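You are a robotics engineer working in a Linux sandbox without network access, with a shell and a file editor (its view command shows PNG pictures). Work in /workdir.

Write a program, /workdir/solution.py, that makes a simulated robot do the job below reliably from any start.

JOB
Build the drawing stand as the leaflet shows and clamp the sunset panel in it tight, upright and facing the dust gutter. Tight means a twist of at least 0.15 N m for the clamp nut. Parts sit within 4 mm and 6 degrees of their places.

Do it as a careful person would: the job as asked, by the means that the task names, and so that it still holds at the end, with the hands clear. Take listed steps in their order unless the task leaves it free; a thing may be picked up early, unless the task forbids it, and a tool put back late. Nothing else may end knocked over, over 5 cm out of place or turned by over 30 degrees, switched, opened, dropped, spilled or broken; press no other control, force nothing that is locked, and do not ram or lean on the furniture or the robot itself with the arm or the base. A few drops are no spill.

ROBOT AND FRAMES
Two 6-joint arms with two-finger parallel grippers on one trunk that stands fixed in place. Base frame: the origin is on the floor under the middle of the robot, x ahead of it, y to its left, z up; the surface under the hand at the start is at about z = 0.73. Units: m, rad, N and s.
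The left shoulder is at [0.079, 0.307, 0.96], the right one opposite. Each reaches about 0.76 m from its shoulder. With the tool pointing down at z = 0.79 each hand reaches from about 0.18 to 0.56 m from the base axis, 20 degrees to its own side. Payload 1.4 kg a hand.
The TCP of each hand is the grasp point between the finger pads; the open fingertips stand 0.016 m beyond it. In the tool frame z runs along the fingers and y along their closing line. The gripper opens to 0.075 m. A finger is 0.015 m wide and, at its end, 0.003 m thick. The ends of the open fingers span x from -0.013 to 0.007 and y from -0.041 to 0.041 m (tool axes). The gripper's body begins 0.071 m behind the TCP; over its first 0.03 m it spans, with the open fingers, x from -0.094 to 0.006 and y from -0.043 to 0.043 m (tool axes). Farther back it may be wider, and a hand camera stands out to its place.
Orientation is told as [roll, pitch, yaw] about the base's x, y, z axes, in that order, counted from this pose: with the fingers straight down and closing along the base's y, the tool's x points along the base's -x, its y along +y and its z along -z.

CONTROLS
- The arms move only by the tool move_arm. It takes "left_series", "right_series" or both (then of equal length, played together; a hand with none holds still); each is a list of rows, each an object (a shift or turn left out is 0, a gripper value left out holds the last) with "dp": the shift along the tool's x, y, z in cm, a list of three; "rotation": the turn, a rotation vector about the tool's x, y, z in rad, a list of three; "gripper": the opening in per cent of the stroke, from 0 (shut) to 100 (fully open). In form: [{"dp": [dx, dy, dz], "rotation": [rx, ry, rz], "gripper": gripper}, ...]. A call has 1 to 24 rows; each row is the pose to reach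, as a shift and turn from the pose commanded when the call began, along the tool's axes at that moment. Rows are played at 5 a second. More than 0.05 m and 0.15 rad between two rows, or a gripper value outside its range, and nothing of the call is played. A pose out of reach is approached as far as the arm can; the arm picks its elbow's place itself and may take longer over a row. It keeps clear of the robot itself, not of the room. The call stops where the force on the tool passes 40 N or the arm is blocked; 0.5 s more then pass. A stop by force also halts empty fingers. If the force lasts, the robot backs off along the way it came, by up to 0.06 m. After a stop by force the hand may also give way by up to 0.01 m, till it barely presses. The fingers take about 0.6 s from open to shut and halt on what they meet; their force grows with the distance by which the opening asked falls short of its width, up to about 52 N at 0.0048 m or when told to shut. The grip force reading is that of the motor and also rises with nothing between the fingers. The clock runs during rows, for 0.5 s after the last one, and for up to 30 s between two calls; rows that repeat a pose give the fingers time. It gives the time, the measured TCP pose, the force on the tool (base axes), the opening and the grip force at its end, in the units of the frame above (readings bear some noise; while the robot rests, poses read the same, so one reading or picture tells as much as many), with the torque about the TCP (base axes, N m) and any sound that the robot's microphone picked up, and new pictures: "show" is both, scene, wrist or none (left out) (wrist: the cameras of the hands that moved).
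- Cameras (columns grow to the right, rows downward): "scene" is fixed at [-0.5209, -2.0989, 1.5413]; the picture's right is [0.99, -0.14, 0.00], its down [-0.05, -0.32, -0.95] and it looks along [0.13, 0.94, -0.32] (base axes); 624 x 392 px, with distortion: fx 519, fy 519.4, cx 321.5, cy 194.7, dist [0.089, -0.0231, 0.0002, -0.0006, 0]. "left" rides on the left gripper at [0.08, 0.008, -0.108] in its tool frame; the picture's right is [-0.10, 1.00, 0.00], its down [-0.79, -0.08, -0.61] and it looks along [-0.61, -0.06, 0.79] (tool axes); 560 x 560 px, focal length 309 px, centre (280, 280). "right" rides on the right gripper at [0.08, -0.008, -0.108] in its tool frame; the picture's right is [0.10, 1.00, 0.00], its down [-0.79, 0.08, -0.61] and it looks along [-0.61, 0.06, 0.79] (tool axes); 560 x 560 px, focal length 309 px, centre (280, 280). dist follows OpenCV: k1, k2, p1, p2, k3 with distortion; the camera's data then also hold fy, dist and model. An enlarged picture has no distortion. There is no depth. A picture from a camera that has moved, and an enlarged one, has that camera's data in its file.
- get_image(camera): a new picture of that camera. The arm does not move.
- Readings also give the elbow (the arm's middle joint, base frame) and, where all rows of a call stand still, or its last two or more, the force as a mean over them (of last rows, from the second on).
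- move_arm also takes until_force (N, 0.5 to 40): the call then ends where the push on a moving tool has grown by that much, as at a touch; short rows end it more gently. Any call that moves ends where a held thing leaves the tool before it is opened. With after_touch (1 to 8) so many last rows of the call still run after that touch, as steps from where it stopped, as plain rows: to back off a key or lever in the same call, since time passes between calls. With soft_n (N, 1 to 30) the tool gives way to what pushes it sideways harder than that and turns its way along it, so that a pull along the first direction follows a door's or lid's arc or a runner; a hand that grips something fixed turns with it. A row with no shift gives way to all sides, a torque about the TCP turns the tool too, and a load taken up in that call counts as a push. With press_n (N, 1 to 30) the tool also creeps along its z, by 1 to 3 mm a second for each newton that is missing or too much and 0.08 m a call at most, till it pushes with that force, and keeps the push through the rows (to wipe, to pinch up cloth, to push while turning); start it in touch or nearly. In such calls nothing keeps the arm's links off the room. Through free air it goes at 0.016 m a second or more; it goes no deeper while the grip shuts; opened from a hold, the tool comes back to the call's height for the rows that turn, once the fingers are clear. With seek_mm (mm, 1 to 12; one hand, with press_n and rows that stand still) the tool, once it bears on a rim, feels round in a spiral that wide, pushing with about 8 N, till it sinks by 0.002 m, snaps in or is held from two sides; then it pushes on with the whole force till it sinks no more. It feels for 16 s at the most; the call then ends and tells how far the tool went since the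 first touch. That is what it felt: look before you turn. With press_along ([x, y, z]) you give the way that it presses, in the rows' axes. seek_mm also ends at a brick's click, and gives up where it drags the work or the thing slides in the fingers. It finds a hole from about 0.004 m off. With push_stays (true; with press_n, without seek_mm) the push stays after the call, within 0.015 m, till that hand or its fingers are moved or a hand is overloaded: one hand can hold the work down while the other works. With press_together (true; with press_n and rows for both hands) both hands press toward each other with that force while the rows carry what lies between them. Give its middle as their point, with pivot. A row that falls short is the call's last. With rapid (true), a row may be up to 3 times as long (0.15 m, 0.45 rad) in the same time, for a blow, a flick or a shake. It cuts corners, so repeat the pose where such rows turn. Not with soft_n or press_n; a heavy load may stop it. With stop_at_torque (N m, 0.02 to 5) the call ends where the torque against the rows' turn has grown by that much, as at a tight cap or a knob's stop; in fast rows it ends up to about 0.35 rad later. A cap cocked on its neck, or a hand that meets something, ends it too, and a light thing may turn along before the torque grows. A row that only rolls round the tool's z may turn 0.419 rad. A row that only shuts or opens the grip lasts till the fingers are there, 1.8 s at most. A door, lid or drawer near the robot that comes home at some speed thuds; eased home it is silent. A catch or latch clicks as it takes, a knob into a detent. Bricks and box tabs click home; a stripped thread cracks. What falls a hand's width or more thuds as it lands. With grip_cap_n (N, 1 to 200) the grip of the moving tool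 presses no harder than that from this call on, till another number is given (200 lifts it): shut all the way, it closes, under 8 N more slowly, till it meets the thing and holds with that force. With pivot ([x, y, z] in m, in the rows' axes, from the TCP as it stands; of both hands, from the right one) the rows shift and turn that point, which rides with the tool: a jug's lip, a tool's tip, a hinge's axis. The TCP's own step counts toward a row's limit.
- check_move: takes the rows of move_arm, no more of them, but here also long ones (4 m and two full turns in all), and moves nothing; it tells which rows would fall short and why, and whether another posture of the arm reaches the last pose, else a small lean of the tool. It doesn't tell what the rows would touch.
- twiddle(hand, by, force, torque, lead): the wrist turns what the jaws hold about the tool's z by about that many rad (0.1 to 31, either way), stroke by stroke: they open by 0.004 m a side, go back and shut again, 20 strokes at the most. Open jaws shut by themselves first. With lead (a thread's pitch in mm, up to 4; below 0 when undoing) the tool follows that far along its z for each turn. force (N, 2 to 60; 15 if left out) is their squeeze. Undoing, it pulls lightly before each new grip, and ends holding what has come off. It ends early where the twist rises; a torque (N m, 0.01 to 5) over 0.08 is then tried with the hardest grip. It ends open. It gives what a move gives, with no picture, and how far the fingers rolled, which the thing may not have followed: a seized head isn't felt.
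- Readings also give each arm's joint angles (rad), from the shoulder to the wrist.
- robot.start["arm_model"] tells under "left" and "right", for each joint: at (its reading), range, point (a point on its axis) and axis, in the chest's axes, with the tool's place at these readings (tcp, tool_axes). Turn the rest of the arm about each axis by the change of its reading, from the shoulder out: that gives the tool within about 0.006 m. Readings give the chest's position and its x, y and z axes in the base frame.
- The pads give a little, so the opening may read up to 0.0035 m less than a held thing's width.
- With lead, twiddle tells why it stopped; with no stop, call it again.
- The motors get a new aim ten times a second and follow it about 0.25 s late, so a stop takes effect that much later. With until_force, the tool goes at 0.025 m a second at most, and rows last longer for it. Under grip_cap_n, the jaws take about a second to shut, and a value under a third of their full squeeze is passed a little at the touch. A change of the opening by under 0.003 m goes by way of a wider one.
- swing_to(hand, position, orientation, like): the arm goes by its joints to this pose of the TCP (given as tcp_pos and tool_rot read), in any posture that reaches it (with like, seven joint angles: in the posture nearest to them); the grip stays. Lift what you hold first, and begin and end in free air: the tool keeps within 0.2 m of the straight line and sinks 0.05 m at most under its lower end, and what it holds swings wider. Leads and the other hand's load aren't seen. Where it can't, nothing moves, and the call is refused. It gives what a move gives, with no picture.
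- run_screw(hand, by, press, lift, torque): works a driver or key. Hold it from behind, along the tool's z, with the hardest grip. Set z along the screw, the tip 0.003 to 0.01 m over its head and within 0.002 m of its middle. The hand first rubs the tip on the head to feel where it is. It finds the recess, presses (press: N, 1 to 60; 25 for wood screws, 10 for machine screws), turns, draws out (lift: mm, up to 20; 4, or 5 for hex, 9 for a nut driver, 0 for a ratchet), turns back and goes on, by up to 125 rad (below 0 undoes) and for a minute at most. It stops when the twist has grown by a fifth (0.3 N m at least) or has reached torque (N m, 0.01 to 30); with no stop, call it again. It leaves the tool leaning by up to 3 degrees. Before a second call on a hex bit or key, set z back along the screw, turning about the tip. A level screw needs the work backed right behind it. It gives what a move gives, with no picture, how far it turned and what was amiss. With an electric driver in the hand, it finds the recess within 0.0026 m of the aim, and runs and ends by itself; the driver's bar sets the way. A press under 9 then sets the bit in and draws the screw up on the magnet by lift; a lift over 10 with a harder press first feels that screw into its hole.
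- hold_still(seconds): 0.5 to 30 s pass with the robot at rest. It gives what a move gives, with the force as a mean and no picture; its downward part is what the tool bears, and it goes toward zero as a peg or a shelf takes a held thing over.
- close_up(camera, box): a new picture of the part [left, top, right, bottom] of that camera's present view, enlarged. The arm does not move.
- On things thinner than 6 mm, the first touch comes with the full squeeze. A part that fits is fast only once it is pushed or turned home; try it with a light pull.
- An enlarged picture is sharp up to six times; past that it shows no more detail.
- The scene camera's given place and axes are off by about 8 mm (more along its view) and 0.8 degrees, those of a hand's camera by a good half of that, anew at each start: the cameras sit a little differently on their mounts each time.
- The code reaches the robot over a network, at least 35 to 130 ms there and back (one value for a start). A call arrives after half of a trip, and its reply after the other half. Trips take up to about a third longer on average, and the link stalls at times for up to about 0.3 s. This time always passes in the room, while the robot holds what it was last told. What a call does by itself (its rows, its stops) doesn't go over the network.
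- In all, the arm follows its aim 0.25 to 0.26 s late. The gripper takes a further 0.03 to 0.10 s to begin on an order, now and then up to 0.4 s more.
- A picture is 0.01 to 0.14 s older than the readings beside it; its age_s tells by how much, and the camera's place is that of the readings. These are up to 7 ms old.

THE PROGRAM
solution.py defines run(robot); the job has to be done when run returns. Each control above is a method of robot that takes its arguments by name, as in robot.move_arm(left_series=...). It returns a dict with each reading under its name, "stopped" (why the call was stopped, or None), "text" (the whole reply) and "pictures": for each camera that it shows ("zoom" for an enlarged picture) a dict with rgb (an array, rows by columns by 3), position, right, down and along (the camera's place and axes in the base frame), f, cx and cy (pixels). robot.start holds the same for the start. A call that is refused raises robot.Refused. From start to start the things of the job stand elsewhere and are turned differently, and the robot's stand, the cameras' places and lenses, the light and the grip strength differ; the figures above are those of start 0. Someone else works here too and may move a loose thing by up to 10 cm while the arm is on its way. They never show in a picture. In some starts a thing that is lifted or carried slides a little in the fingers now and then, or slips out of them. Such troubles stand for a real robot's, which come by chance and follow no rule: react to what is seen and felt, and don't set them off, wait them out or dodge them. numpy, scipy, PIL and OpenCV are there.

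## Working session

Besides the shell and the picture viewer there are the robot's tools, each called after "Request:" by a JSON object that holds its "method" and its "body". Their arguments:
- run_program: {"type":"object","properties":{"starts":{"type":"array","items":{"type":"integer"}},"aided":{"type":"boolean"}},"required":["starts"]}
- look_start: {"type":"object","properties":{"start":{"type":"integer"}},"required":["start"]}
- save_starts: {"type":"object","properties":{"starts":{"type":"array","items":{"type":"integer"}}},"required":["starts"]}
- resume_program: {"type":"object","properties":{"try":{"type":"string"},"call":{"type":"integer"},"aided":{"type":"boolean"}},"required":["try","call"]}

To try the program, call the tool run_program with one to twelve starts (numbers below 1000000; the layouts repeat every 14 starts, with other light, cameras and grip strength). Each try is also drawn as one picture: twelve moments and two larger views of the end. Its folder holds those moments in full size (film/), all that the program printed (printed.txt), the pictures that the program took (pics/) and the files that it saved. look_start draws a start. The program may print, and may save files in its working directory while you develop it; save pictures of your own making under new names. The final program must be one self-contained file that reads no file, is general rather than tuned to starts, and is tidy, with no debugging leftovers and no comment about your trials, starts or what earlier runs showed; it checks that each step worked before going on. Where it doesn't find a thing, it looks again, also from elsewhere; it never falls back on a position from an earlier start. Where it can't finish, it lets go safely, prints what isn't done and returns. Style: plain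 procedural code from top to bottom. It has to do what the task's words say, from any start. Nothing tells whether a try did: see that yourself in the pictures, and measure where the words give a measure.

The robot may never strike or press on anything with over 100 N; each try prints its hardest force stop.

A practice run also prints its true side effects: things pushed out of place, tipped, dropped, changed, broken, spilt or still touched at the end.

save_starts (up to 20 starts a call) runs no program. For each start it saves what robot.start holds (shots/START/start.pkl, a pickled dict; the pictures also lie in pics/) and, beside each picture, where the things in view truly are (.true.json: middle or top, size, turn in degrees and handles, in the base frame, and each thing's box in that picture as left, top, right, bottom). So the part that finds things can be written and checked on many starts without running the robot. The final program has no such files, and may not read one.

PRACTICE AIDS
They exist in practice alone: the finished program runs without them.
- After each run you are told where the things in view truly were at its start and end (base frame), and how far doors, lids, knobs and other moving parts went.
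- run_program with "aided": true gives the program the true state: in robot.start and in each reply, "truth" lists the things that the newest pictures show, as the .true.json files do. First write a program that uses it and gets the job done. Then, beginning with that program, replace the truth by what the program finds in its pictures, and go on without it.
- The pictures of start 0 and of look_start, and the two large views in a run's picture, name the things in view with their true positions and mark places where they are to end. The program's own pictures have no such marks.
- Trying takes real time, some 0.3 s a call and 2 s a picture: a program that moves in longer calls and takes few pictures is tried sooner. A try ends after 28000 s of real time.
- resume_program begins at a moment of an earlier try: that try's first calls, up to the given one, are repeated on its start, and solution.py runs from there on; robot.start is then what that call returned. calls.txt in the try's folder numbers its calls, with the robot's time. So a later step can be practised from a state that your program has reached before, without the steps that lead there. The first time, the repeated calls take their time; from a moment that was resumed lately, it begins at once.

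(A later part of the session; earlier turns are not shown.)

```bash
cd /workdir && cat src/p7_grasp.py src/p8_build.py
```

```text
# ---------------------------------------------------------------- taking things and putting them down

def grips_at(point, closing, width, depths, cost=0.0):
    """Tool poses in a thing's frame that pinch it at a point (mm) from all round, closing along the y axis of `closing`."""
    about, depth, flip = (v.ravel() for v in np.meshgrid(np.radians(np.arange(0, 360, 5)), depths, (0, PI)))
    tools = frame(np.array(point) * MM) @ closing @ turn(Z, flip) @ turn(Y, about) @ DOWN @ shift(z=(depth - 16) * MM)
    return [SimpleNamespace(tool=T, width=width * MM, cost=cost + 0.06 * (max(depths) - d)) for T, d in zip(tools, depth)]


def grip_table(fitting, fetching, upright=0.6, let_go_by=0.012):
    """Grips as arrays: those by which a part can be fitted, then those by which it can only be fetched or turned over.

    `upright` is the cost of a radian between the fingers and the part's own downward direction.
    """
    grips = fitting + fetching
    tools, widths, fits = np.array([g.tool for g in grips]), np.array([g.width for g in grips]), np.arange(len(grips)) < len(fitting)
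    costs = [g.cost for g in grips] + np.where(fits, upright * np.arccos(np.clip(-tools[:, 2, 2], -1, 1)), 3.2)
    return SimpleNamespace(tools=tools, widths=widths, costs=costs, fitting=np.flatnonzero(fits),
                           openings=widths + np.where(fits, let_go_by, 0.0035))


BY_X, BY_Y, BY_Z = turn(Z, PI / 2), np.eye(4), turn(X, PI / 2)
GRIPS = {
    "post": grip_table([g for s in (-1, 1) for g in grips_at((0, 0, 85 * s), BY_X, 18, (6, 7), 1.2)
                        + [g for z in (64, 45, 25) for g in grips_at((0, 0, z * s), BY_X, 26, (5, 7), z / 200)]],
                       [g for x in (-5, 5) for z in (-30, 30) for g in grips_at((x, 0, z), BY_Y, 18, [0])], 0),
    "ledge": grip_table([g for x in (0, -15, 15, -30, 30, -44, 44) for g in grips_at((x, 0, 16), BY_Y, 36, (5, 10), abs(x) / 100)],
                        [g for x in (-25, 0, 25) for y in (-9, 9) for g in grips_at((x, y, 12), BY_Z, 24, [0], abs(x) / 100)]
                        + [g for x in (-25, 0, 25) for g in grips_at((x, 0, 8), BY_Y, 36, [0], abs(x) / 100)]),
    "gutter": grip_table([g for x in (0, -25, 25, -55, 55) for g in grips_at((x, 0, 14), BY_Y, 34, (4, 7), abs(x) / 60)],
                         [g for x in (-45, 0, 45) for y in (-9, 9) for g in grips_at((x, y, 10), BY_Z, 20, [0], abs(x) / 100)]
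                         + [g for x in (-45, 0, 45) for g in grips_at((x, 0, 7), BY_Y, 34, [0], abs(x) / 100)], let_go_by=0.007),
    "rail": grip_table([g for x in (0, -20, 20, -40, 40) for g in grips_at((x, 0, 14), BY_Y, 22, (5, 10), abs(x) / 60)],
                       [g for a in range(6) for g in grips_at((0, 0, 38), turn(Z, a * PI / 6), 5, (5, 10))]
                       + [g for x in (-25, 25) for y in (-3, 3) for g in grips_at((x, y, 11), BY_Z, 22, [0])]),
    "panel": grip_table([g for x in (-80, 80) for z in (55, 70, 85, 100) for g in grips_at((x, 0, z), BY_Y, 6, (5, 8))], [], 0, -0.0025),
    "clamp": grip_table([g for y in (0, -12, 12) for g in grips_at((0, y, 17), BY_X, 50, (6, 10), abs(y) / 40)]
                        + [g for x in (0, -12, 12) for g in grips_at((x, 0, 15), BY_Y, 53, (6, 10), abs(x) / 40)],
                        grips_at((0, 0, 10), BY_Y, 53, [3])),
    "nut": grip_table([g for a in range(12) for g in grips_at((0, 0, 9), turn(Z, a * PI / 12), 27, (4, 6))],
                      [g for a in range(6) for g in grips_at((0, 0, 6), turn(Z, a * PI / 6), 27, [2])]),
}
# The hand may come at a light thing askew (about the vertical, and leaning sideways): it turns as the fingers shut.
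SKEWS = np.array(list(itertools.product((0, -0.15, 0.15, -0.3, 0.3, -0.45, 0.45), (0, -0.15, 0.15, -0.3, 0.3))))
PANEL_SKEWS = np.array([(s * swivel, 0) for swivel in np.arange(0, 0.66, 0.05) for s in (-1, 1)])
# A part that is let go at the first of these leans comes to lie on its underside, at the next ones on its side.
LEANS = (0, 0.35, 0.45, 0.7, PI / 2, 1.8, 1.92, 2.0, 2.08, PI)
IN_HAND = [0.002, 0.001, 0.002, 0.02, 0.04, 0.02]
NUDGED = np.array([0.002, 0.002, 0.0002, 0.002, 0.002, 0.015])
JUST_PUT = [0.003, 0.003, 0.001, 0.01, 0.01, 0.03]
ROUGHLY = [0.004, 0.004, 0.003, 0.05, 0.05, 0.04]


def backed_off(tools, distance, towards=(0, 0, 1)):
    """The same tool poses, drawn back between this direction and along the fingers, but not along their closing line."""
    way = towards - tools[..., :3, 2] - (tools[..., :3, 1] @ towards)[..., None] * tools[..., :3, 1]
    return frame(distance * way / norm(way, axis=-1, keepdims=True).clip(0.1)) @ tools


def withdraw(w, hand, distance, pace=0.01, opening=None, towards=(0, 0, 1)):
    """Draw the hand back, as far as the arm can."""
    joints, room = joints_for(hand, backed_off(tool_pose(hand), np.linspace(0, distance, 4)[1:, None], towards))
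    go_through(w, hand, joints[:max(np.cumprod(room > -0.02).sum(), 1)], pace, opening=opening)


def reach_cost(hand, *stages):
    """The cost of nearing a joint's limit, for tool poses given stage by stage; infinite where out of reach."""
    room = np.min([reach(hand, tools)[2] for tools in stages], 0)
    return np.where(room > 0.02, 6 * np.maximum(0.15 - room, 0), np.inf)


def touch_cost(w, hand, costs, openings, without, *stages):
    """Add to finite costs that of coming near anything with the open hand; infinite where it would touch."""
    costs, around = costs.copy(), solids(w, without)
    fingers = len(finger_balls(0))
    for tools, opening in itertools.product(stages, np.unique(openings)):
        chosen = np.isfinite(costs) & (openings == opening)
        if chosen.any():
            balls = arm_balls(hand, reach(hand, tools[chosen])[0], min(opening, STROKE))
            arm_gap, finger_gap = gap_to(balls[:, :-fingers], around), gap_to(balls[:, -fingers:], around)
            costs[chosen] += np.where(np.minimum(arm_gap, finger_gap) > 0.0012, (130 * np.maximum(0.012 - arm_gap, 0)) ** 2, np.inf)
    return costs


def ways_to_take(w, hand, thing, T, chosen, skews):
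    """For each chosen grip on a thing at T: the least cost of taking it so, the tool pose, and the opening.

    Grips like those that were tried before cost a little more.
    """
    grips = GRIPS[thing.kind]
    square = T @ grips.tools[chosen]
    own_costs = grips.costs[chosen].copy()
    for tried in (grips.tools[move.grip] for move in thing.moves if move.hand is hand):
        own_costs += 0.3 * np.exp(-norm(untwist(inv(tried) @ grips.tools[chosen]) / np.repeat([0.03, 0.4], 3), axis=1) ** 2)
    ways = SimpleNamespace(costs=np.full(len(square), np.inf), tools=square.copy(), openings=np.zeros(len(square)))
    for swivel, lean in skews:
        if 4 * abs(swivel) + 6 * abs(lean) > ways.costs.min(initial=np.inf) + 0.7:
            continue
        tips = frame((square @ shift(z=0.01))[:, :3, 3])
        tools = shift(z=0.02 * abs(lean)) @ tips @ turn(Z, swivel) @ inv(tips) @ square
        tools = tools @ shift(z=0.01) @ turn(X, lean) @ shift(z=-0.01)
        effort = own_costs + 4 * abs(swivel) + 6 * abs(lean) + reach_cost(hand, tools, backed_off(tools, 0.05))
        for play_room, extra in ((0.024, 0), (0.012, 0.5)):
            openings = grips.widths[chosen] * (1 + swivel ** 2) + play_room + 0.02 * abs(swivel)
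            costs = np.where((effort + extra < ways.costs) & (tools[:, 2, 2] < 0), effort + extra, np.inf)
            costs = touch_cost(w, hand, costs, openings, (), tools, backed_off(tools, 0.02), backed_off(tools, 0.05))
            better = costs < ways.costs
            ways.costs[better], ways.tools[better], ways.openings[better] = costs[better], tools[better], openings[better]
    return ways


def cost_to_put(w, hand, thing, T, chosen, height):
    """The cost, for each chosen grip, of lowering a thing to T from this height and letting go.

    It is better if the hand's own camera has the thing's foot in view, and not from straight above.
    """
    grips = GRIPS[thing.kind]
    tools = T @ grips.tools[chosen]
    stages = tools, shift(z=height) @ tools, backed_off(tools, 0.03)
    cameras = tools @ hand.mount
    sight = [*T[:2, 3], corners(thing, T)[:, 2].min()] - cameras[:, :3, 3]
    sight /= norm(sight, axis=1)[:, None]
    blind = ((sight * cameras[:, :3, 2]).sum(1) < 0.79) | (sight[:, 2] < -0.95)
    return touch_cost(w, hand, reach_cost(hand, *stages) + 0.4 * blind, grips.openings[chosen], [thing.name], *stages)


def outline_gap(thing, poses, T, bounds):
    """How far, seen from above, a thing at each of these poses stays from a box at T."""
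    ours = corners(thing, poses)[..., :2]
    theirs = apply(T, np.array(list(itertools.product(*bounds))))[:, :2]
    axes = np.concatenate([poses[:, :2, :3], np.broadcast_to(T[:2, :3], (len(poses), 2, 3))], 2) + 1e-9
    axes = axes / norm(axes, axis=1, keepdims=True)
    a, b = ours @ axes, theirs @ axes
    return np.maximum(a.min(1) - b.max(1), b.min(1) - a.max(1)).max(1)


def free_room(w, thing, poses):
    """How far, seen from above, a thing at each of these poses stays from all other things."""
    around = [(place_of(t), t.shape.bounds) for t in known(w) if t is not thing and t.kind != "board"]
    around += [(place_of(w.things["board"]), box) for box in NEIGHBOURS]
    return np.min([outline_gap(thing, poses, *other) for other in around], 0)


def resting_places(w, thing, lying):
    """Where a thing can lie like this on the table or the board, clear of the others and of the site. The panel rests in its block."""
    board, base = w.things["board"], w.things["base"]
    if thing.kind == "panel":
        return slots(w)
    x, y, yaw = (v.ravel() for v in np.meshgrid(np.arange(0.25, 0.54, 0.035), np.arange(-0.54, 0.5, 0.045), np.arange(12) * PI / 6))
    poses = shift(x, y, TABLE_Z) @ turn(Z, yaw) @ lying
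    on_board = apply(inv(place_of(board)), corners(thing, poses))
    on_board = ((abs(on_board[..., 0]) < 0.36) & (on_board[..., 1] > 0.01)).all(1)
    poses[on_board, 2, 3] += BOARD_Z - TABLE_Z
    flat = on_board | (outline_gap(thing, poses, place_of(board), board.shape.bounds) > 0.012)
    room = np.minimum(free_room(w, thing, poses), outline_gap(thing, poses, building_site(w), base.shape.bounds) - 0.01)
    return poses[flat & (room > 0.025)]


def best_move(takes, put_costs, chosen, goal):
    """The cheapest pairing of taking and putting, given both for each hand."""
    moves = []
    for (hand, ways), costs, indices in zip(takes, put_costs, chosen):
        if len(indices):
            k = np.argmin(ways.costs[indices] + costs)
            grip = indices[k]
            moves.append(SimpleNamespace(hand=hand, grip=grip, tool=ways.tools[grip], opening=ways.openings[grip],
                                         cost=ways.costs[grip] + costs[k], goal=goal))
    return min(moves, key=lambda move: move.cost, default=SimpleNamespace(cost=np.inf))


def all_takes(w, thing):
    skews = PANEL_SKEWS if thing.kind == "panel" else SKEWS
    return [(hand, ways_to_take(w, hand, thing, place_of(thing), slice(None), skews)) for hand in w.hands]


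def ways_to_lay(thing):
    """How a thing may hang over level ground when it is let go, the most upright first."""
    return [lying for lean in LEANS for lying in tipped(thing, lean)]


def plan_stop(w, thing, takes, lying, near, final_costs):
    """The best move that lays a thing down like this near a pose, counting the cost, by hand and grip, of fitting it from there."""
    grips, places, best = GRIPS[thing.kind], resting_places(w, thing, lying), SimpleNamespace(cost=np.inf)
    balls = np.array([moved_balls(T, np.r_[ARM_BALLS[6], finger_balls(width)]) for T, width in zip(lying @ grips.tools, grips.openings)])
    take_costs = [np.where((balls[..., 2] - balls[..., 3]).min(1) > 0.0012, ways.costs, np.inf) for _, ways in takes]
    takeable, onward = ([np.argsort(c)[:min(count, np.isfinite(c).sum())] for c in costs]
                        for count, costs in ((40, take_costs), (30, final_costs + grips.costs)))

    def rough(choices, costs):
        by_hand = [reach_cost(hand, places[:, None] @ grips.tools[k[::3]]) + c[k[::3]]
                   for hand, k, c in zip(w.hands, choices, costs)]
        return np.concatenate(by_hand, 1).min(1, initial=20)

    distance = norm(places[:, :2, 3] - near[:2, 3], axis=1)
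    guess = distance + 2 * rough(takeable, take_costs) + rough(onward, final_costs + grips.costs)
    for k in np.argsort(guess + w.random.random(len(guess)) * 0.3)[:25]:
        costs = [cost_to_put(w, hand, thing, places[k], indices, 0.04) for hand, indices in zip(w.hands, takeable)]
        move = best_move(takes, costs, takeable, places[k])
        later = [ways_to_take(w, hand, thing, places[k], indices, SKEWS[:1]).costs + costs[indices]
                 for hand, indices, costs in zip(w.hands, onward, final_costs)]
        move.cost, move.seat = move.cost + 1.5 + distance[k] + np.concatenate(later).min(initial=20), None
        best = min(best, move, key=lambda m: m.cost)
    return best


def plan_aside(w, thing):
    """A move that lays a thing on a free place, the right way up or as nearly so as a hand can turn it."""
    takes, no_fitting = all_takes(w, thing), np.full((2, len(GRIPS[thing.kind].costs)), np.inf)
    for lying in ways_to_lay(thing):
        move = plan_stop(w, thing, takes, lying, place_of(thing), no_fitting)
        if np.isfinite(move.cost):
            return move
    raise Failed(f"no hand can take the {thing.name} where it lies")


def plan_move(w, thing):
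    """How to bring a part to its seat: at once, or by way of a resting place (then the move's `seat` is None)."""
    fit, parent = JOINTS[thing.name], place_of(parent_of(w, thing))
    grips, takes, goal = GRIPS[thing.kind], all_takes(w, thing), parent @ fit.seat
    best, final_costs = SimpleNamespace(cost=np.inf, goal=goal), np.full((2, len(grips.costs)), np.inf)
    for symmetry in SYMMETRIES[thing.kind]:
        costs = [cost_to_put(w, hand, thing, goal @ symmetry, grips.fitting, fit.hover) for hand in w.hands]
        final_costs[:, grips.fitting] = np.minimum(final_costs[:, grips.fitting], costs)
        best = min(best, best_move(takes, costs, [grips.fitting] * 2, goal @ symmetry), key=lambda move: move.cost)
    best.seat = inv(parent) @ best.goal
    if best.cost > 2.5 and thing.kind != "panel":
        best = min(best, plan_stop(w, thing, takes, tipped(thing, 0)[0], goal, final_costs), key=lambda move: move.cost)
    if not np.isfinite(best.cost):
        raise Failed(f"no hand can bring the {thing.name} from where it is to the stand")
    return best


def drawn_into_reach(hand, T, grip):
    """The posture that grips the panel squarely once its side edge has been drawn round as little as is needed."""
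    hinge = frame((T @ shift(-grip[0, 3]))[:3, 3])
    tools = hinge @ turn(Z, 0.6 * PANEL_SKEWS[:, 0]) @ inv(hinge) @ T @ grip
    costs = reach_cost(hand, tools, shift(z=0.035) @ tools) + 10 * abs(PANEL_SKEWS[:, 0])
    if not np.isfinite(costs.min()):
        raise Failed("the panel is too far away")
    return postures_for(hand, tools[costs.argmin()])


def take(w, thing, move):
    """Close a hand on a thing as planned, looking on the way, and lift it. Gives False if a new plan is needed."""
    hand, grips = move.hand, GRIPS[thing.kind]
    aim = inv(place_of(thing)) @ move.tool
    thing.moves.append(move)
    park(w, other_hand(w, hand))
    travel(w, hand, postures_for(hand, backed_off(move.tool, 0.05)), STROKE)
    if thing.fell and lies_otherwise(w, hand, thing):
        return False
    for distance in (0.02, 0):
        add_doubt(w, thing, NUDGED)
        if not look(w, hand, thing) and not look_from_afar(w, other_hand(w, hand), thing):
            raise Failed(f"the {thing.name} is not where it was")
        glide(w, hand, backed_off(place_of(thing) @ aim, distance), 0.008, distance == 0, move.opening)
    if thing.kind == "panel":
        go_through(w, hand, [drawn_into_reach(hand, place_of(thing), grips.tools[move.grip])], 0.004, True, 0.022)
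    set_grip(w, hand, 0)
    if abs(hand.width - grips.widths[move.grip] + 0.001) > 0.004:
        withdraw(w, hand, 0.04, 0.005, move.opening)
        raise Failed(f"the fingers missed the {thing.name}")
    assume(w, thing, hand, tool_pose(hand) @ inv(grips.tools[move.grip]), IN_HAND, tool_pose(hand))
    if thing.kind == "panel":
        glide(w, hand, shift(z=0.035) @ tool_pose(hand), 0.01)
    else:
        withdraw(w, hand, 0.05)
    if not look(w, hand, thing):
        loosen(w, thing, 0.5)
    return True


def gripped_end(hand, thing):
    """Towards which end (-1 or 1) of a thing's x axis the hand is."""
    return math.copysign(1, (inv(place_of(thing)) @ tool_pose(hand))[0, 3])


def let_go(w, hand, thing):
    """Open the fingers and draw them clear: upwards, or sideways off the panel's edge."""
    set_grip(w, hand, max(GRIPS[thing.kind].openings[thing.moves[-1].grip], 0.0072))
    outward = gripped_end(hand, thing) * place_of(thing)[:3, 0]
    withdraw(w, hand, 0.04, towards=outward if thing.kind == "panel" else (0, 0, 1))


def put_down(w, thing, goal):
    """Lay a held thing down. One that leans is set firmly on its edge, and falls over that when it is let go."""
    hand, leans = thing.carrier, lean_of(thing, goal) > 0.3
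    travel(w, hand, postures_for(hand, shift(z=0.035) @ goal @ inv(thing.pose)))
    look(w, hand, thing)
    glide(w, hand, shift(z=-0.001 if leans else 0.001) @ goal @ inv(thing.pose), 0.006)
    assume(w, thing, None, goal, JUST_PUT)
    if leans:
        note_fall(w, thing)
    let_go(w, hand, thing)
    if not leans:
        look(w, hand, thing)


def put_aside(w, thing):
    """Lay a held thing on the nearest free place that its grip allows."""
    hand = thing.carrier
    for lying in ways_to_lay(thing):
        places = resting_places(w, thing, lying)
        costs = reach_cost(hand, places @ inv(thing.pose)) + norm(places[:, :3, 3] - middle(thing), axis=1)
        for place in places[np.argsort(costs)[:60]]:
            if np.isfinite(cost_to_put(w, hand, thing, place, [thing.moves[-1].grip], 0.04)[0]):
                put_down(w, thing, place)
                return
    raise Failed(f"there is no place to lay the {thing.name} down")


# ---------------------------------------------------------------- the stand

def building_site(w):
    """On the table before the drawing board, the gutter's recess towards the robot: there the hands reach every step."""
    board = place_of(w.things["board"])
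    edge = board[:3, 3] + board[:3, 0] * (-0.1 - board[1, 3]) / board[1, 0]
    return shift(min(edge[0] - 0.072, 0.325), -0.1, TABLE_Z) @ turn(Z, heading(board))


def peg_grip(base_pose, peg, yaw, tilt):
    """Tool poses that pinch one of the base's pegs (-1 or 1) with the fingertips."""
    spot = base_pose @ shift(0.08 * peg, 0.005, 0.0375)
    return spot @ turn(Z, yaw) @ turn(Y, -tilt) @ DOWN @ shift(-0.001 - 0.003 * tilt, 0, -0.0105)


def on_site(w):
    base, board = w.things["base"], w.things["board"]
    off = untwist(inv(building_site(w)) @ base.pose)
    return norm(off[:2]) < 0.02 and abs(off[5]) < 0.12 and outline_gap(base, base.pose[None], board.pose, board.shape.bounds) > 0


def carry_way(w, A, B):
    """The base's poses as it is lifted at A, carried no higher than the other parts demand, and lowered at B."""
    balls, around = thing_balls(w.things["base"]), solids(w, ["base"])
    balls[:, 2] = np.minimum(balls[:, 2], 0.03)
    for height in (0.757, 0.78, 0.8):
        over = [shift(*T[:2, 3], height) @ turn(Z, heading(T)) for T in (A, B)]
        if gap_to(moved_balls(between(*over, 30), balls), around).min() > 0.012:
            return np.array([A, over[0], *between(*over, 5), B])
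    return None


def plan_carry(w, start, goal):
    """How to carry the base: the way, the cost, and for each hand its peg, its yaws along the way and its tilt."""
    best, way = SimpleNamespace(cost=np.inf), carry_way(w, start, goal)
    yaw, roll, tilt = (v.ravel() for v in np.meshgrid(np.arange(18) * PI / 9, (-1.2, -0.6, 0, 0.6, 1.2), (0, 0.25, 0.5, 0.7)))
    yaws = yaw + np.array([0, 0, 0.2, 0.4, 0.6, 0.8, 1, 1])[:, None] * roll
    for left_peg in (-1, 1):
        if way is None or (way[:, 1, 0] * left_peg).min() < -0.45:
            continue
        options = []
        for hand in w.hands:
            tools = peg_grip(way[:, None], left_peg * hand.side, yaws, tilt)
            costs = reach_cost(hand, *tools, shift(z=0.03) @ tools[0], shift(z=0.04) @ tools[-1]) + 0.3 * abs(roll) + 1.5 * tilt
            costs = touch_cost(w, hand, costs, np.full(len(costs), 0.02), ["base"], *tools[[0, 1, 3, 5, 7]])
            cheapest = np.argsort(costs)[:25]
            balls = arm_balls(hand, reach(hand, tools[:, cheapest])[0], 0)[..., :-len(finger_balls(0)), :]
            options.append((cheapest, costs[cheapest], balls))
        (lefts, left_costs, left_balls), (rights, right_costs, right_balls) = options
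        gap = np.min([gap_between(a[:, None], b) for a, b in zip(left_balls, right_balls)], 0)
        total = left_costs[:, None] + right_costs + np.where(gap > ARMS_GAP, 60 * np.maximum(0.04 - gap, 0), np.inf)
        i, j = np.unravel_index(total.argmin(), total.shape)
        cost = total[i, j] + 15 * (way[1, 2, 3] - TABLE_Z)
        if cost < best.cost:
            holds = [(left_peg * hand.side, yaws[:, k], tilt[k]) for hand, k in zip(w.hands, (lefts[i], rights[j]))]
            best = SimpleNamespace(cost=cost, way=way, holds=holds)
    return best


def plan_base_move(w):
    """The carry to the building site or, where the hands have to take a new hold, to a stop on the way there."""
    base, site = w.things["base"], building_site(w)
    best = plan_carry(w, base.pose, site)
    if best.cost < 3.5:
        return best
    x, y, yaw = (v.ravel() for v in np.meshgrid(np.arange(0.32, 0.45, 0.03), np.arange(-0.08, 0.1, 0.04), np.arange(24) * PI / 12))
    stops = rested(w, base, shift(x, y, TABLE_Z) @ turn(Z, yaw))
    turns = abs(wrap(yaw - [[heading(base.pose)], [heading(site)]]))
    order = np.argsort(10 * np.hypot(x - 0.33, y) + (turns ** 2).sum(0) + w.random.random(len(x)))
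    for count, stop in enumerate(stops[order][free_room(w, base, stops[order]) > 0.012][:120]):
        if count > 12 and best.cost < 4 + 0.05 * count:
            break
        first = plan_carry(w, base.pose, stop)
        if first.cost + 1 < best.cost:
            first.cost += 0.5 + plan_carry(w, stop, site).cost
            best = min(best, first, key=lambda carry: carry.cost)
    if not np.isfinite(best.cost):
        raise Failed("the hands cannot bring the base to the building site")
    return best


def move_both(w, poses, pace, opening=None):
    """Take both tools together, in straight pieces, through their lists of poses."""
    poses = [[aimed_pose(hand), *way] for hand, way in zip(w.hands, poses)]
    rows = [[], []]
    for k in range(1, len(poses[0])):
        steps = np.array([untwist(inv(way[k - 1]) @ way[k]) for way in poses])
        count = int(max(norm(steps[:, :3], axis=1).max(), norm(steps[:, 3:], axis=1).max() / 5) / pace) + 1
        for own, hand, way in zip(rows, w.hands, poses):
            own += list(postures_for(hand, between(way[k - 1], way[k], count)))
    return play(w, list(zip(w.hands, rows)), opening)


def unwind(w, tools):
    """Fingers that have rolled round the pegs hold the base askew: roll them back till the pegs are where these tool poses have them."""
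    pegs = frame((tools @ shift(0.001, 0, 0.0105))[:, :3, 3])
    for _ in range(3):
        lags = [heading(tool_pose(hand) @ inv(T)) for hand, T in zip(w.hands, tools)]
        if max(map(abs, lags)) < 0.02:
            break
        tools = pegs @ turn(Z, 1.3 * np.array(lags)) @ inv(pegs) @ tools
        move_both(w, tools[:, None], 0.006)
    return tools


def carry_base(w, carry):
    """Pinch a peg of the base with each hand and carry it. If a peg slips out, put it down there and then."""
    base, goal = w.things["base"], carry.way[-1]

    def grips(way):
        return np.array([peg_grip(way, peg, yaws, tilt) for peg, yaws, tilt in carry.holds])

    for hand in w.hands:
        park(w, hand)
    for hand, tools in zip(w.hands, grips(base.pose)):
        travel(w, hand, postures_for(hand, shift(z=0.03) @ tools[0]), 0.03)
    add_doubt(w, base, NUDGED)
    if not all([look(w, hand, base) for hand in w.hands]):
        raise Failed("the base is not where it was")
    ways = grips(np.array([base.pose, *carry.way[1:-1], shift(z=0.003 + 0.04 * norm(goal[:2, 2])) @ goal]))
    stopped = move_both(w, ways[:, :1], 0.006) or move_both(w, ways[:, :1], 0.006, 0)
    for stage, pace in ((slice(1, 2), 0.008), (slice(2, -1), 0.015)):
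        stopped = stopped or min(hand.width for hand in w.hands) < 0.001 or move_both(w, ways[:, stage], pace)
    tools = np.array([tool_pose(hand) for hand in w.hands])
    if stopped:
        tools[:, 2, 3] = np.minimum(tools[:, 2, 3], ways[:, 0, 2, 3] + 0.006)
    else:
        tools = frame((ways[:, -1] - ways[:, -2])[:, :3, 3]) @ unwind(w, ways[:, -2])
    move_both(w, tools[:, None], 0.003)
    move_both(w, [[tool_pose(hand)] for hand in w.hands], 0.006)
    move_both(w, [[aimed_pose(hand)] for hand in w.hands], 0.006, 0.03)
    move_both(w, shift(z=0.04) @ tools[:, None], 0.015)
    if stopped:
        goal = carry.way[norm(ways[0][:, :2, 3] - tools[0, :2, 3], axis=1).argmin()]
        assume(w, base, None, shift(*goal[:2, 3], BOARD_Z) @ turn(Z, heading(goal)), [0.02, 0.02, 0.005, 0.05, 0.05, 0.2])
        raise Failed("the hands lost their hold on the base")
    assume(w, base, None, goal, [0.004, 0.004, 0.003, 0.04, 0.04, 0.04])
    if not any([look(w, hand, base) for hand in w.hands]):
        raise Failed("the base did not arrive")
    if on_site(w):
        flat = shift(*base.pose[:2, 3], TABLE_Z) @ turn(Z, heading(base.pose))
        assume(w, base, None, flat, [0.002, 0.002, 0.0005, 0.002, 0.002, 0.01])


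def place_base(w):
    """One move towards having the base on the building site: a part out of its way, or the base itself."""
    base, site = w.things["base"], building_site(w)
    for thing in known(w):
        if thing.kind in GRIPS and outline_gap(base, site[None], place_of(thing), thing.shape.bounds) < 0.012:
            move = plan_aside(w, thing)
            if take(w, thing, move):
                put_down(w, thing, move.goal)
            return
    carry_base(w, plan_base_move(w))
```

```bash
cd /workdir && cat src/p9_fit.py
```

```text
# ---------------------------------------------------------------- fitting the parts

def joint(parent, seat, entry, clear=20):
    """A part's seat on its parent, how far above it the two first meet, and how much higher it hangs clear (mm)."""
    return SimpleNamespace(parent=parent, seat=frame(np.array(seat) * MM), entry=entry * MM, hover=(entry + clear) * MM)


def filled_in(*stages):
    """Columns of numbers that run evenly from stage to stage. Each stage begins with the number of its row."""
    rows, *columns = np.transpose(stages)
    return np.array([np.interp(np.arange(rows[-1] + 1), rows, column) for column in columns])


JOINTS = {"post 1": joint("base", (-70, 40, 105), 20),
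          "post 2": joint("base", (70, 40, 105), 20),
          "ledge": joint("base", (0, 12, 30), 14),
          "gutter": joint("base", (0, -35, 25.2), 4.8),
          "rail": joint("base", (0, 40, 180), 20, 28),
          "panel": joint("ledge", (0, 10, 8.5), 15.5),
          "clamp": joint("rail", (0, -7.6, 10), 25, 35),
          "nut": joint("rail", (0, 0, 38), 9, 25)}
# Ways into a seat: how far the leading point is drawn towards the hand, sways to and fro, and is over the rim (mm);
# how far the part leans to the front (rad), and how hard it is pushed down (N).
# The panel's leading corner sways until it catches in the groove, and is then drawn to the groove's end.
STRAIGHT_IN = filled_in((0, 0, 0, 2.5, 0, 0), (4, 0, 0, -0.2, 0, 0.8), (9, 0, 0, -0.8, 0, 2), (19, 0, 0, -1.5, 0, 2),
                        (23, 0, 0, -4, 0, 1.6))
CORNER_FIRST = filled_in((0, -4, 0, 4.5, 0.14, 0), (2, -4, 5.5, 4, 0.14, 0), (56, -4, 5.5, -2.5, 0.14, 0),
                         (60, -4, 0, -3.5, 0.05, 0), (68, 4, 0, -4, 0, 0), (71, 4, 0, -5, 0, 1))
MOST_DROOP = 0.09
SEATED = np.array([0.0004, 0.0004, 0.0002, 0.003, 0.003, 0.006])


def parent_of(w, thing):
    return w.things[JOINTS[thing.name].parent]


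def seat_of(w, thing):
    """Where the thing belongs in its parent's frame, turned (if it is symmetric) the way nearest to how it is now."""
    seats = JOINTS[thing.name].seat @ SYMMETRIES[thing.kind]
    return seats[norm(untwist(inv(place_of(thing)) @ place_of(parent_of(w, thing)) @ seats)[:, 3:], axis=1).argmin()]


def meeting_points(thing, seat):
    """Points, in the thing's frame, where it meets its parent: the lowest, if it comes aslant."""
    if thing.kind in ("clamp", "nut"):
        return apply(inv(seat), JOINTS["nut"].seat[:3, 3] + 0.008 * np.array([[1, 0, 0], [-1, 0, 0]]))
    heights = corners(thing, seat)[:, 2]
    return corners(thing, np.eye(4))[heights < heights.min() + 0.001]


def seat_miss(w, thing, seat):
    """How far these points are from their places, in the parent's axes."""
    points = meeting_points(thing, seat)
    return apply(inv(place_of(parent_of(w, thing))) @ place_of(thing), points) - apply(seat, points)


def above_seat(w, thing, seat, height, front=0.0):
    """The tool pose that holds the thing this high above its seat."""
    return place_of(parent_of(w, thing)) @ shift(0, -front, height) @ seat @ inv(thing.pose)


def mouth(thing, seat):
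    """The middle of where the thing first meets its parent, in the parent's frame."""
    return apply(seat, meeting_points(thing, seat)).mean(0) + [0, 0, JOINTS[thing.name].entry]


def watch_joint(w, hand, thing):
    """Bring a free hand's camera to where it sees the thing meet the stand."""
    parent = parent_of(w, thing)
    mates = [w.things["post 1"], w.things["post 2"]] if thing.kind == "rail" else [parent]
    return go_to_see(w, hand, apply(place_of(parent), mouth(thing, JOINTS[thing.name].seat))[0], [thing, *mates])


def look_from_both(w, hand, thing):
    """Look at the thing and the stand with the hand that fits it and, enlarged, with the other one."""
    parent, base = parent_of(w, thing), w.things["base"]
    around = apply(place_of(parent), mouth(thing, JOINTS[thing.name].seat) + 0.06 * np.r_[np.eye(3), -np.eye(3)])
    seen = [look(w, hand, thing, parent, base),
            look(w, other_hand(w, hand), thing, parent, base, zoom_on=np.r_[corners(thing), around])]
    return any(seen) and min(parent.trust, base.trust) > 0


def droop(thing):
    """How far (rad) the free end of a held panel has swung down in the fingers."""
    grip = GRIPS[thing.kind].tools[thing.moves[-1].grip]
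    return (grip @ thing.pose)[2, 0] * np.sign(grip[0, 3]) if thing.kind == "panel" else 0.0


def level_panel(w, panel, seat):
    """Push a drooping panel level again on the ledge's top, in front of the groove. The wrist yields, so it turns farther."""
    hand, grip = panel.carrier, GRIPS["panel"].tools[panel.moves[-1].grip]
    level = frame((inv(panel.pose) @ shift(z=0.008))[:3, 3], grip[:3, :3]) @ shift(z=-0.008)
    tool = place_of(parent_of(w, panel)) @ shift(0, -0.01, JOINTS["panel"].entry + 0.003) @ aslant(panel, seat, -0.13) @ level
    travel(w, hand, postures_for(hand, shift(z=0.035 + 0.18 * droop(panel)) @ tool))
    look(w, hand, panel, w.things["base"])
    glide(w, hand, tool, 0.003)
    assume(w, panel, hand, tool_pose(hand) @ inv(level), IN_HAND, tool_pose(hand))
    glide(w, hand, shift(z=0.04) @ tool, 0.005)


def bring_over_seat(w, thing, seat):
    hand, fit = thing.carrier, JOINTS[thing.name]
    front = 0.04 if thing.kind in ("ledge", "panel") else 0
    if droop(thing) > MOST_DROOP:
        level_panel(w, thing, seat)
    travel(w, hand, postures_for(hand, above_seat(w, thing, seat, fit.hover, front)))
    loosen(w, thing, 0.3)
    allow_for_nudges(w)
    look(w, hand, thing, w.things["base"])
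    if thing.kind == "panel":
        loosen(w, thing, 0.6)
        look_from_afar(w, other_hand(w, hand), thing)
    if droop(thing) > MOST_DROOP:
        raise Failed("the panel has swung down in the fingers")
    glide(w, hand, above_seat(w, thing, seat, fit.hover - 0.008), 0.008, True)
    watch_joint(w, other_hand(w, hand), thing)
    look_from_both(w, hand, thing)


def line_up(w, thing, seat, start):
    """Look and correct until the thing hangs at `start`, in its parent's frame."""
    hand = thing.carrier
    for _ in range(4):
        points = apply(thing.pose, meeting_points(thing, seat))
        settle(w, hand, above_seat(w, thing, start, 0), points, 0.0008)
        loosen(w, thing, 0.04)
        seen = look_from_both(w, hand, thing)
        if seen and abs(apply(tool_pose(hand) - above_seat(w, thing, start, 0), points)).max() < 0.0013:
            return
        if not seen:
            watch_joint(w, other_hand(w, hand), thing)
    if not seen:
        w.things["base"].trust = min(w.things["base"].trust, parent_of(w, thing).trust)
        raise Failed(f"the pictures do not show the {thing.name} over its seat")


def enter(w, thing, seat):
    """Line a part up over its seat and feel the way past the rim."""
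    hand, point = thing.carrier, meeting_points(thing, seat).mean(0)
    drawn, sway, height, lean, push = CORNER_FIRST if thing.kind == "panel" else STRAIGHT_IN
    way = shift(gripped_end(hand, thing) * drawn * MM, -sway * (np.sin(np.arange(len(sway)) * PI / 4) + 0.25) * MM, height * MM)
    way = way @ frame(mouth(thing, seat)) @ turn(X, lean) @ frame(rotation=seat[:3, :3]) @ frame(-point)
    line_up(w, thing, seat, way[0])
    press_through(w, hand, bearing(hand, above_seat(w, thing, way, 0), apply(thing.pose, point)[0], push))


def has_entered(w, thing, seat):
    miss = seat_miss(w, thing, seat)
    return miss[:, 2].mean() < JOINTS[thing.name].entry - 0.0012 and abs(miss[:, :2]).max() < 0.007


def slide_home(w, thing, seat):
    """Slide a part down in short steps until it stops."""
    hand, point = thing.carrier, apply(thing.pose, meeting_points(thing, seat)).mean(0)
    relax(w, hand)
    while True:
        x, y, height = seat_miss(w, thing, seat).mean(0)
        heights = np.linspace(height, max(height - 0.005, min(height, 0) - 0.001), 5)
        press_through(w, hand, bearing(hand, above_seat(w, thing, shift(0.8 * x, 0.8 * y) @ seat, heights), point, 1.5))
        if heights[-1] < 0 or seat_miss(w, thing, seat)[:, 2].mean() > height - 0.0025:
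            return


def allow_for_nudges(w):
    """The stand may have been shifted on the table, and its parts within their play."""
    add_doubt(w, w.things["base"], 0.5 * NUDGED)
    for part in known(w):
        if part.sits:
            add_doubt(w, part, SEATED * ([3, 3, 1, 3, 2, 1] if part.kind in ("post", "rail") else 1))


def look_at_joint(w, thing):
    """Look again after a push."""
    loosen(w, thing, 0.15)
    allow_for_nudges(w)
    look_from_both(w, thing.carrier, thing)


def aslant(panel, seat, angle):
    """The panel's seat with its free end raised by this angle."""
    end = gripped_end(panel.carrier, panel)
    corner = shift(end * panel.shape.bounds[0, 1])
    return seat @ corner @ turn(Y, end * angle) @ inv(corner)


def put_into_seat(w, thing, seat):
    """Lower a part into its seat. Where it sticks on the rim, lift it and aim a little to the other side.

    The panel leads with its gripped corner, which is kept against the groove's end until the other one is in.
    """
    hand, offset = thing.carrier, np.zeros(2)
    slanted = aslant(thing, seat, 0.08) if thing.kind == "panel" else seat
    for count in range(7):
        enter(w, thing, shift(*offset) @ slanted)
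        if not has_entered(w, thing, slanted):
            look_at_joint(w, thing)
        for angle in (0.08, 0.04) if thing.kind == "panel" and has_entered(w, thing, slanted) else ():
            slide_home(w, thing, shift(0.008 * gripped_end(hand, thing)) @ aslant(thing, seat, angle))
        for near_enough in (0.0022, 0.003, 0.004):
            if has_entered(w, thing, slanted):
                slide_home(w, thing, seat)
                look_at_joint(w, thing)
                if seat_miss(w, thing, seat)[:, 2].max() < near_enough:
                    return
        offset = np.clip(offset - seat_miss(w, thing, slanted)[:, :2].mean(0), -0.003, 0.003) / 2 + w.random.normal(0, 0.0005, 2)
        offset[0] *= thing.kind != "panel"
        relax(w, hand)
        rise = max(JOINTS[thing.name].entry - seat_miss(w, thing, seat)[:, 2].min(), 0) + 0.005
        press_through(w, hand, postures_for(hand, shift(z=np.linspace(0, rise, 8)) @ tool_pose(hand)))
        if count % 2:
            watch_joint(w, other_hand(w, hand), thing)
    raise Failed(f"the {thing.name} does not go into its seat")


def ease_gutter_in(w, gutter, seat):
    """Let the light gutter find its shallow recess by its own weight.

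    It is set down a little behind and beside its place, nudged forward by a finger, and drawn along to the recess's end.
    """
    hand, base, held = gutter.carrier, w.things["base"], inv(gutter.pose)
    beside, loose = -gripped_end(hand, gutter) * seat[0, 0], GRIPS["gutter"].widths[0] + 0.004

    def move(*stages):
        x, y, z = filled_in(*stages) * MM
        press_through(w, hand, joints_for(hand, place_of(base) @ shift(beside * x, y, z) @ seat @ held)[0])

    line_up(w, gutter, seat, shift(0.006 * beside, 0.002, 0.0075) @ seat)
    move((0, 6, 2, 7.5), (3, 6, 2, 4.5))
    assume(w, gutter, base, place_of(base) @ seat, JUST_PUT)
    set_grip(w, hand, loose)
    move((0, 6, 2, 4.5), (2, 6, 0, 2), (9, 6, -7, 2), (11, 6, -7, 2), (15, 6, -0.5, 2))
    set_grip(w, hand, 0)
    move((0, 6, -0.5, 2), (9, -6.5, 0, 2), (11, -6.5, 0, 2))
    relax(w, hand)
    set_grip(w, hand, loose)
    move((0, -1, 0, 2), (4, -1, 5, 2), (10, -1, -5, 2), (14, -1, 0, 2))


def fit_part(w, thing, seat):
    """Put a held part into its seat and let go."""
    hand, parent = thing.carrier, parent_of(w, thing)
    bring_over_seat(w, thing, seat)
    if thing.kind == "gutter":
        ease_gutter_in(w, thing, seat)
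    else:
        put_into_seat(w, thing, seat)
    doubt = [0.003, 0.002, 0.0015, 0.05, 0.015, 0.015] if thing.kind == "gutter" else 4 * SEATED
    assume(w, thing, parent, place_of(parent) @ JOINTS[thing.name].seat, doubt)
    let_go(w, hand, thing)
    if thing.kind == "post":
        set_grip(w, hand, STROKE)


def seems_seated(w, thing):
    miss = seat_miss(w, thing, seat_of(w, thing))
    return abs(miss).max() < 0.008 and miss[:, 2].max() < (0.0024 if thing.kind == "gutter" else 0.004)


def check_seat(w, thing):
    """Look, if need be from several places, whether a part that was let go sits where it belongs."""
    hand = thing.moves[-1].hand
    allow_for_nudges(w)
    for count in range(3):
        if count:
            watch_joint(w, other_hand(w, hand), thing)
        seen = look_from_both(w, hand, thing)
        if seems_seated(w, thing) and (seen or count and thing.trust > 0.3):
            thing.sits = True
            for part in (w.things[name] for name in JOINTS if w.things[name].sits):
                parent, lean = parent_of(w, part), [1, 1, 1, 15, 15, 1] if part.kind == "panel" else 1
                assume(w, part, parent, place_of(parent) @ JOINTS[part.name].seat, lean * SEATED, place_of(part))
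            return
    assume(w, thing, None, place_of(thing), JUST_PUT)
    thing.fell |= not seen
    raise Failed(f"the {thing.name} did not stay in its seat")


def add_part(w, thing):
    """One move towards having a part in its seat: the right way up, to where it can be gripped better, or into the seat."""
    plan = plan_aside if has_tumbled(thing) else plan_move
    if is_hand(thing.carrier) or take(w, thing, plan(w, thing)):
        move = thing.moves[-1]
        if move.seat is None:
            put_down(w, thing, move.goal)
        else:
            fit_part(w, thing, move.seat)
```

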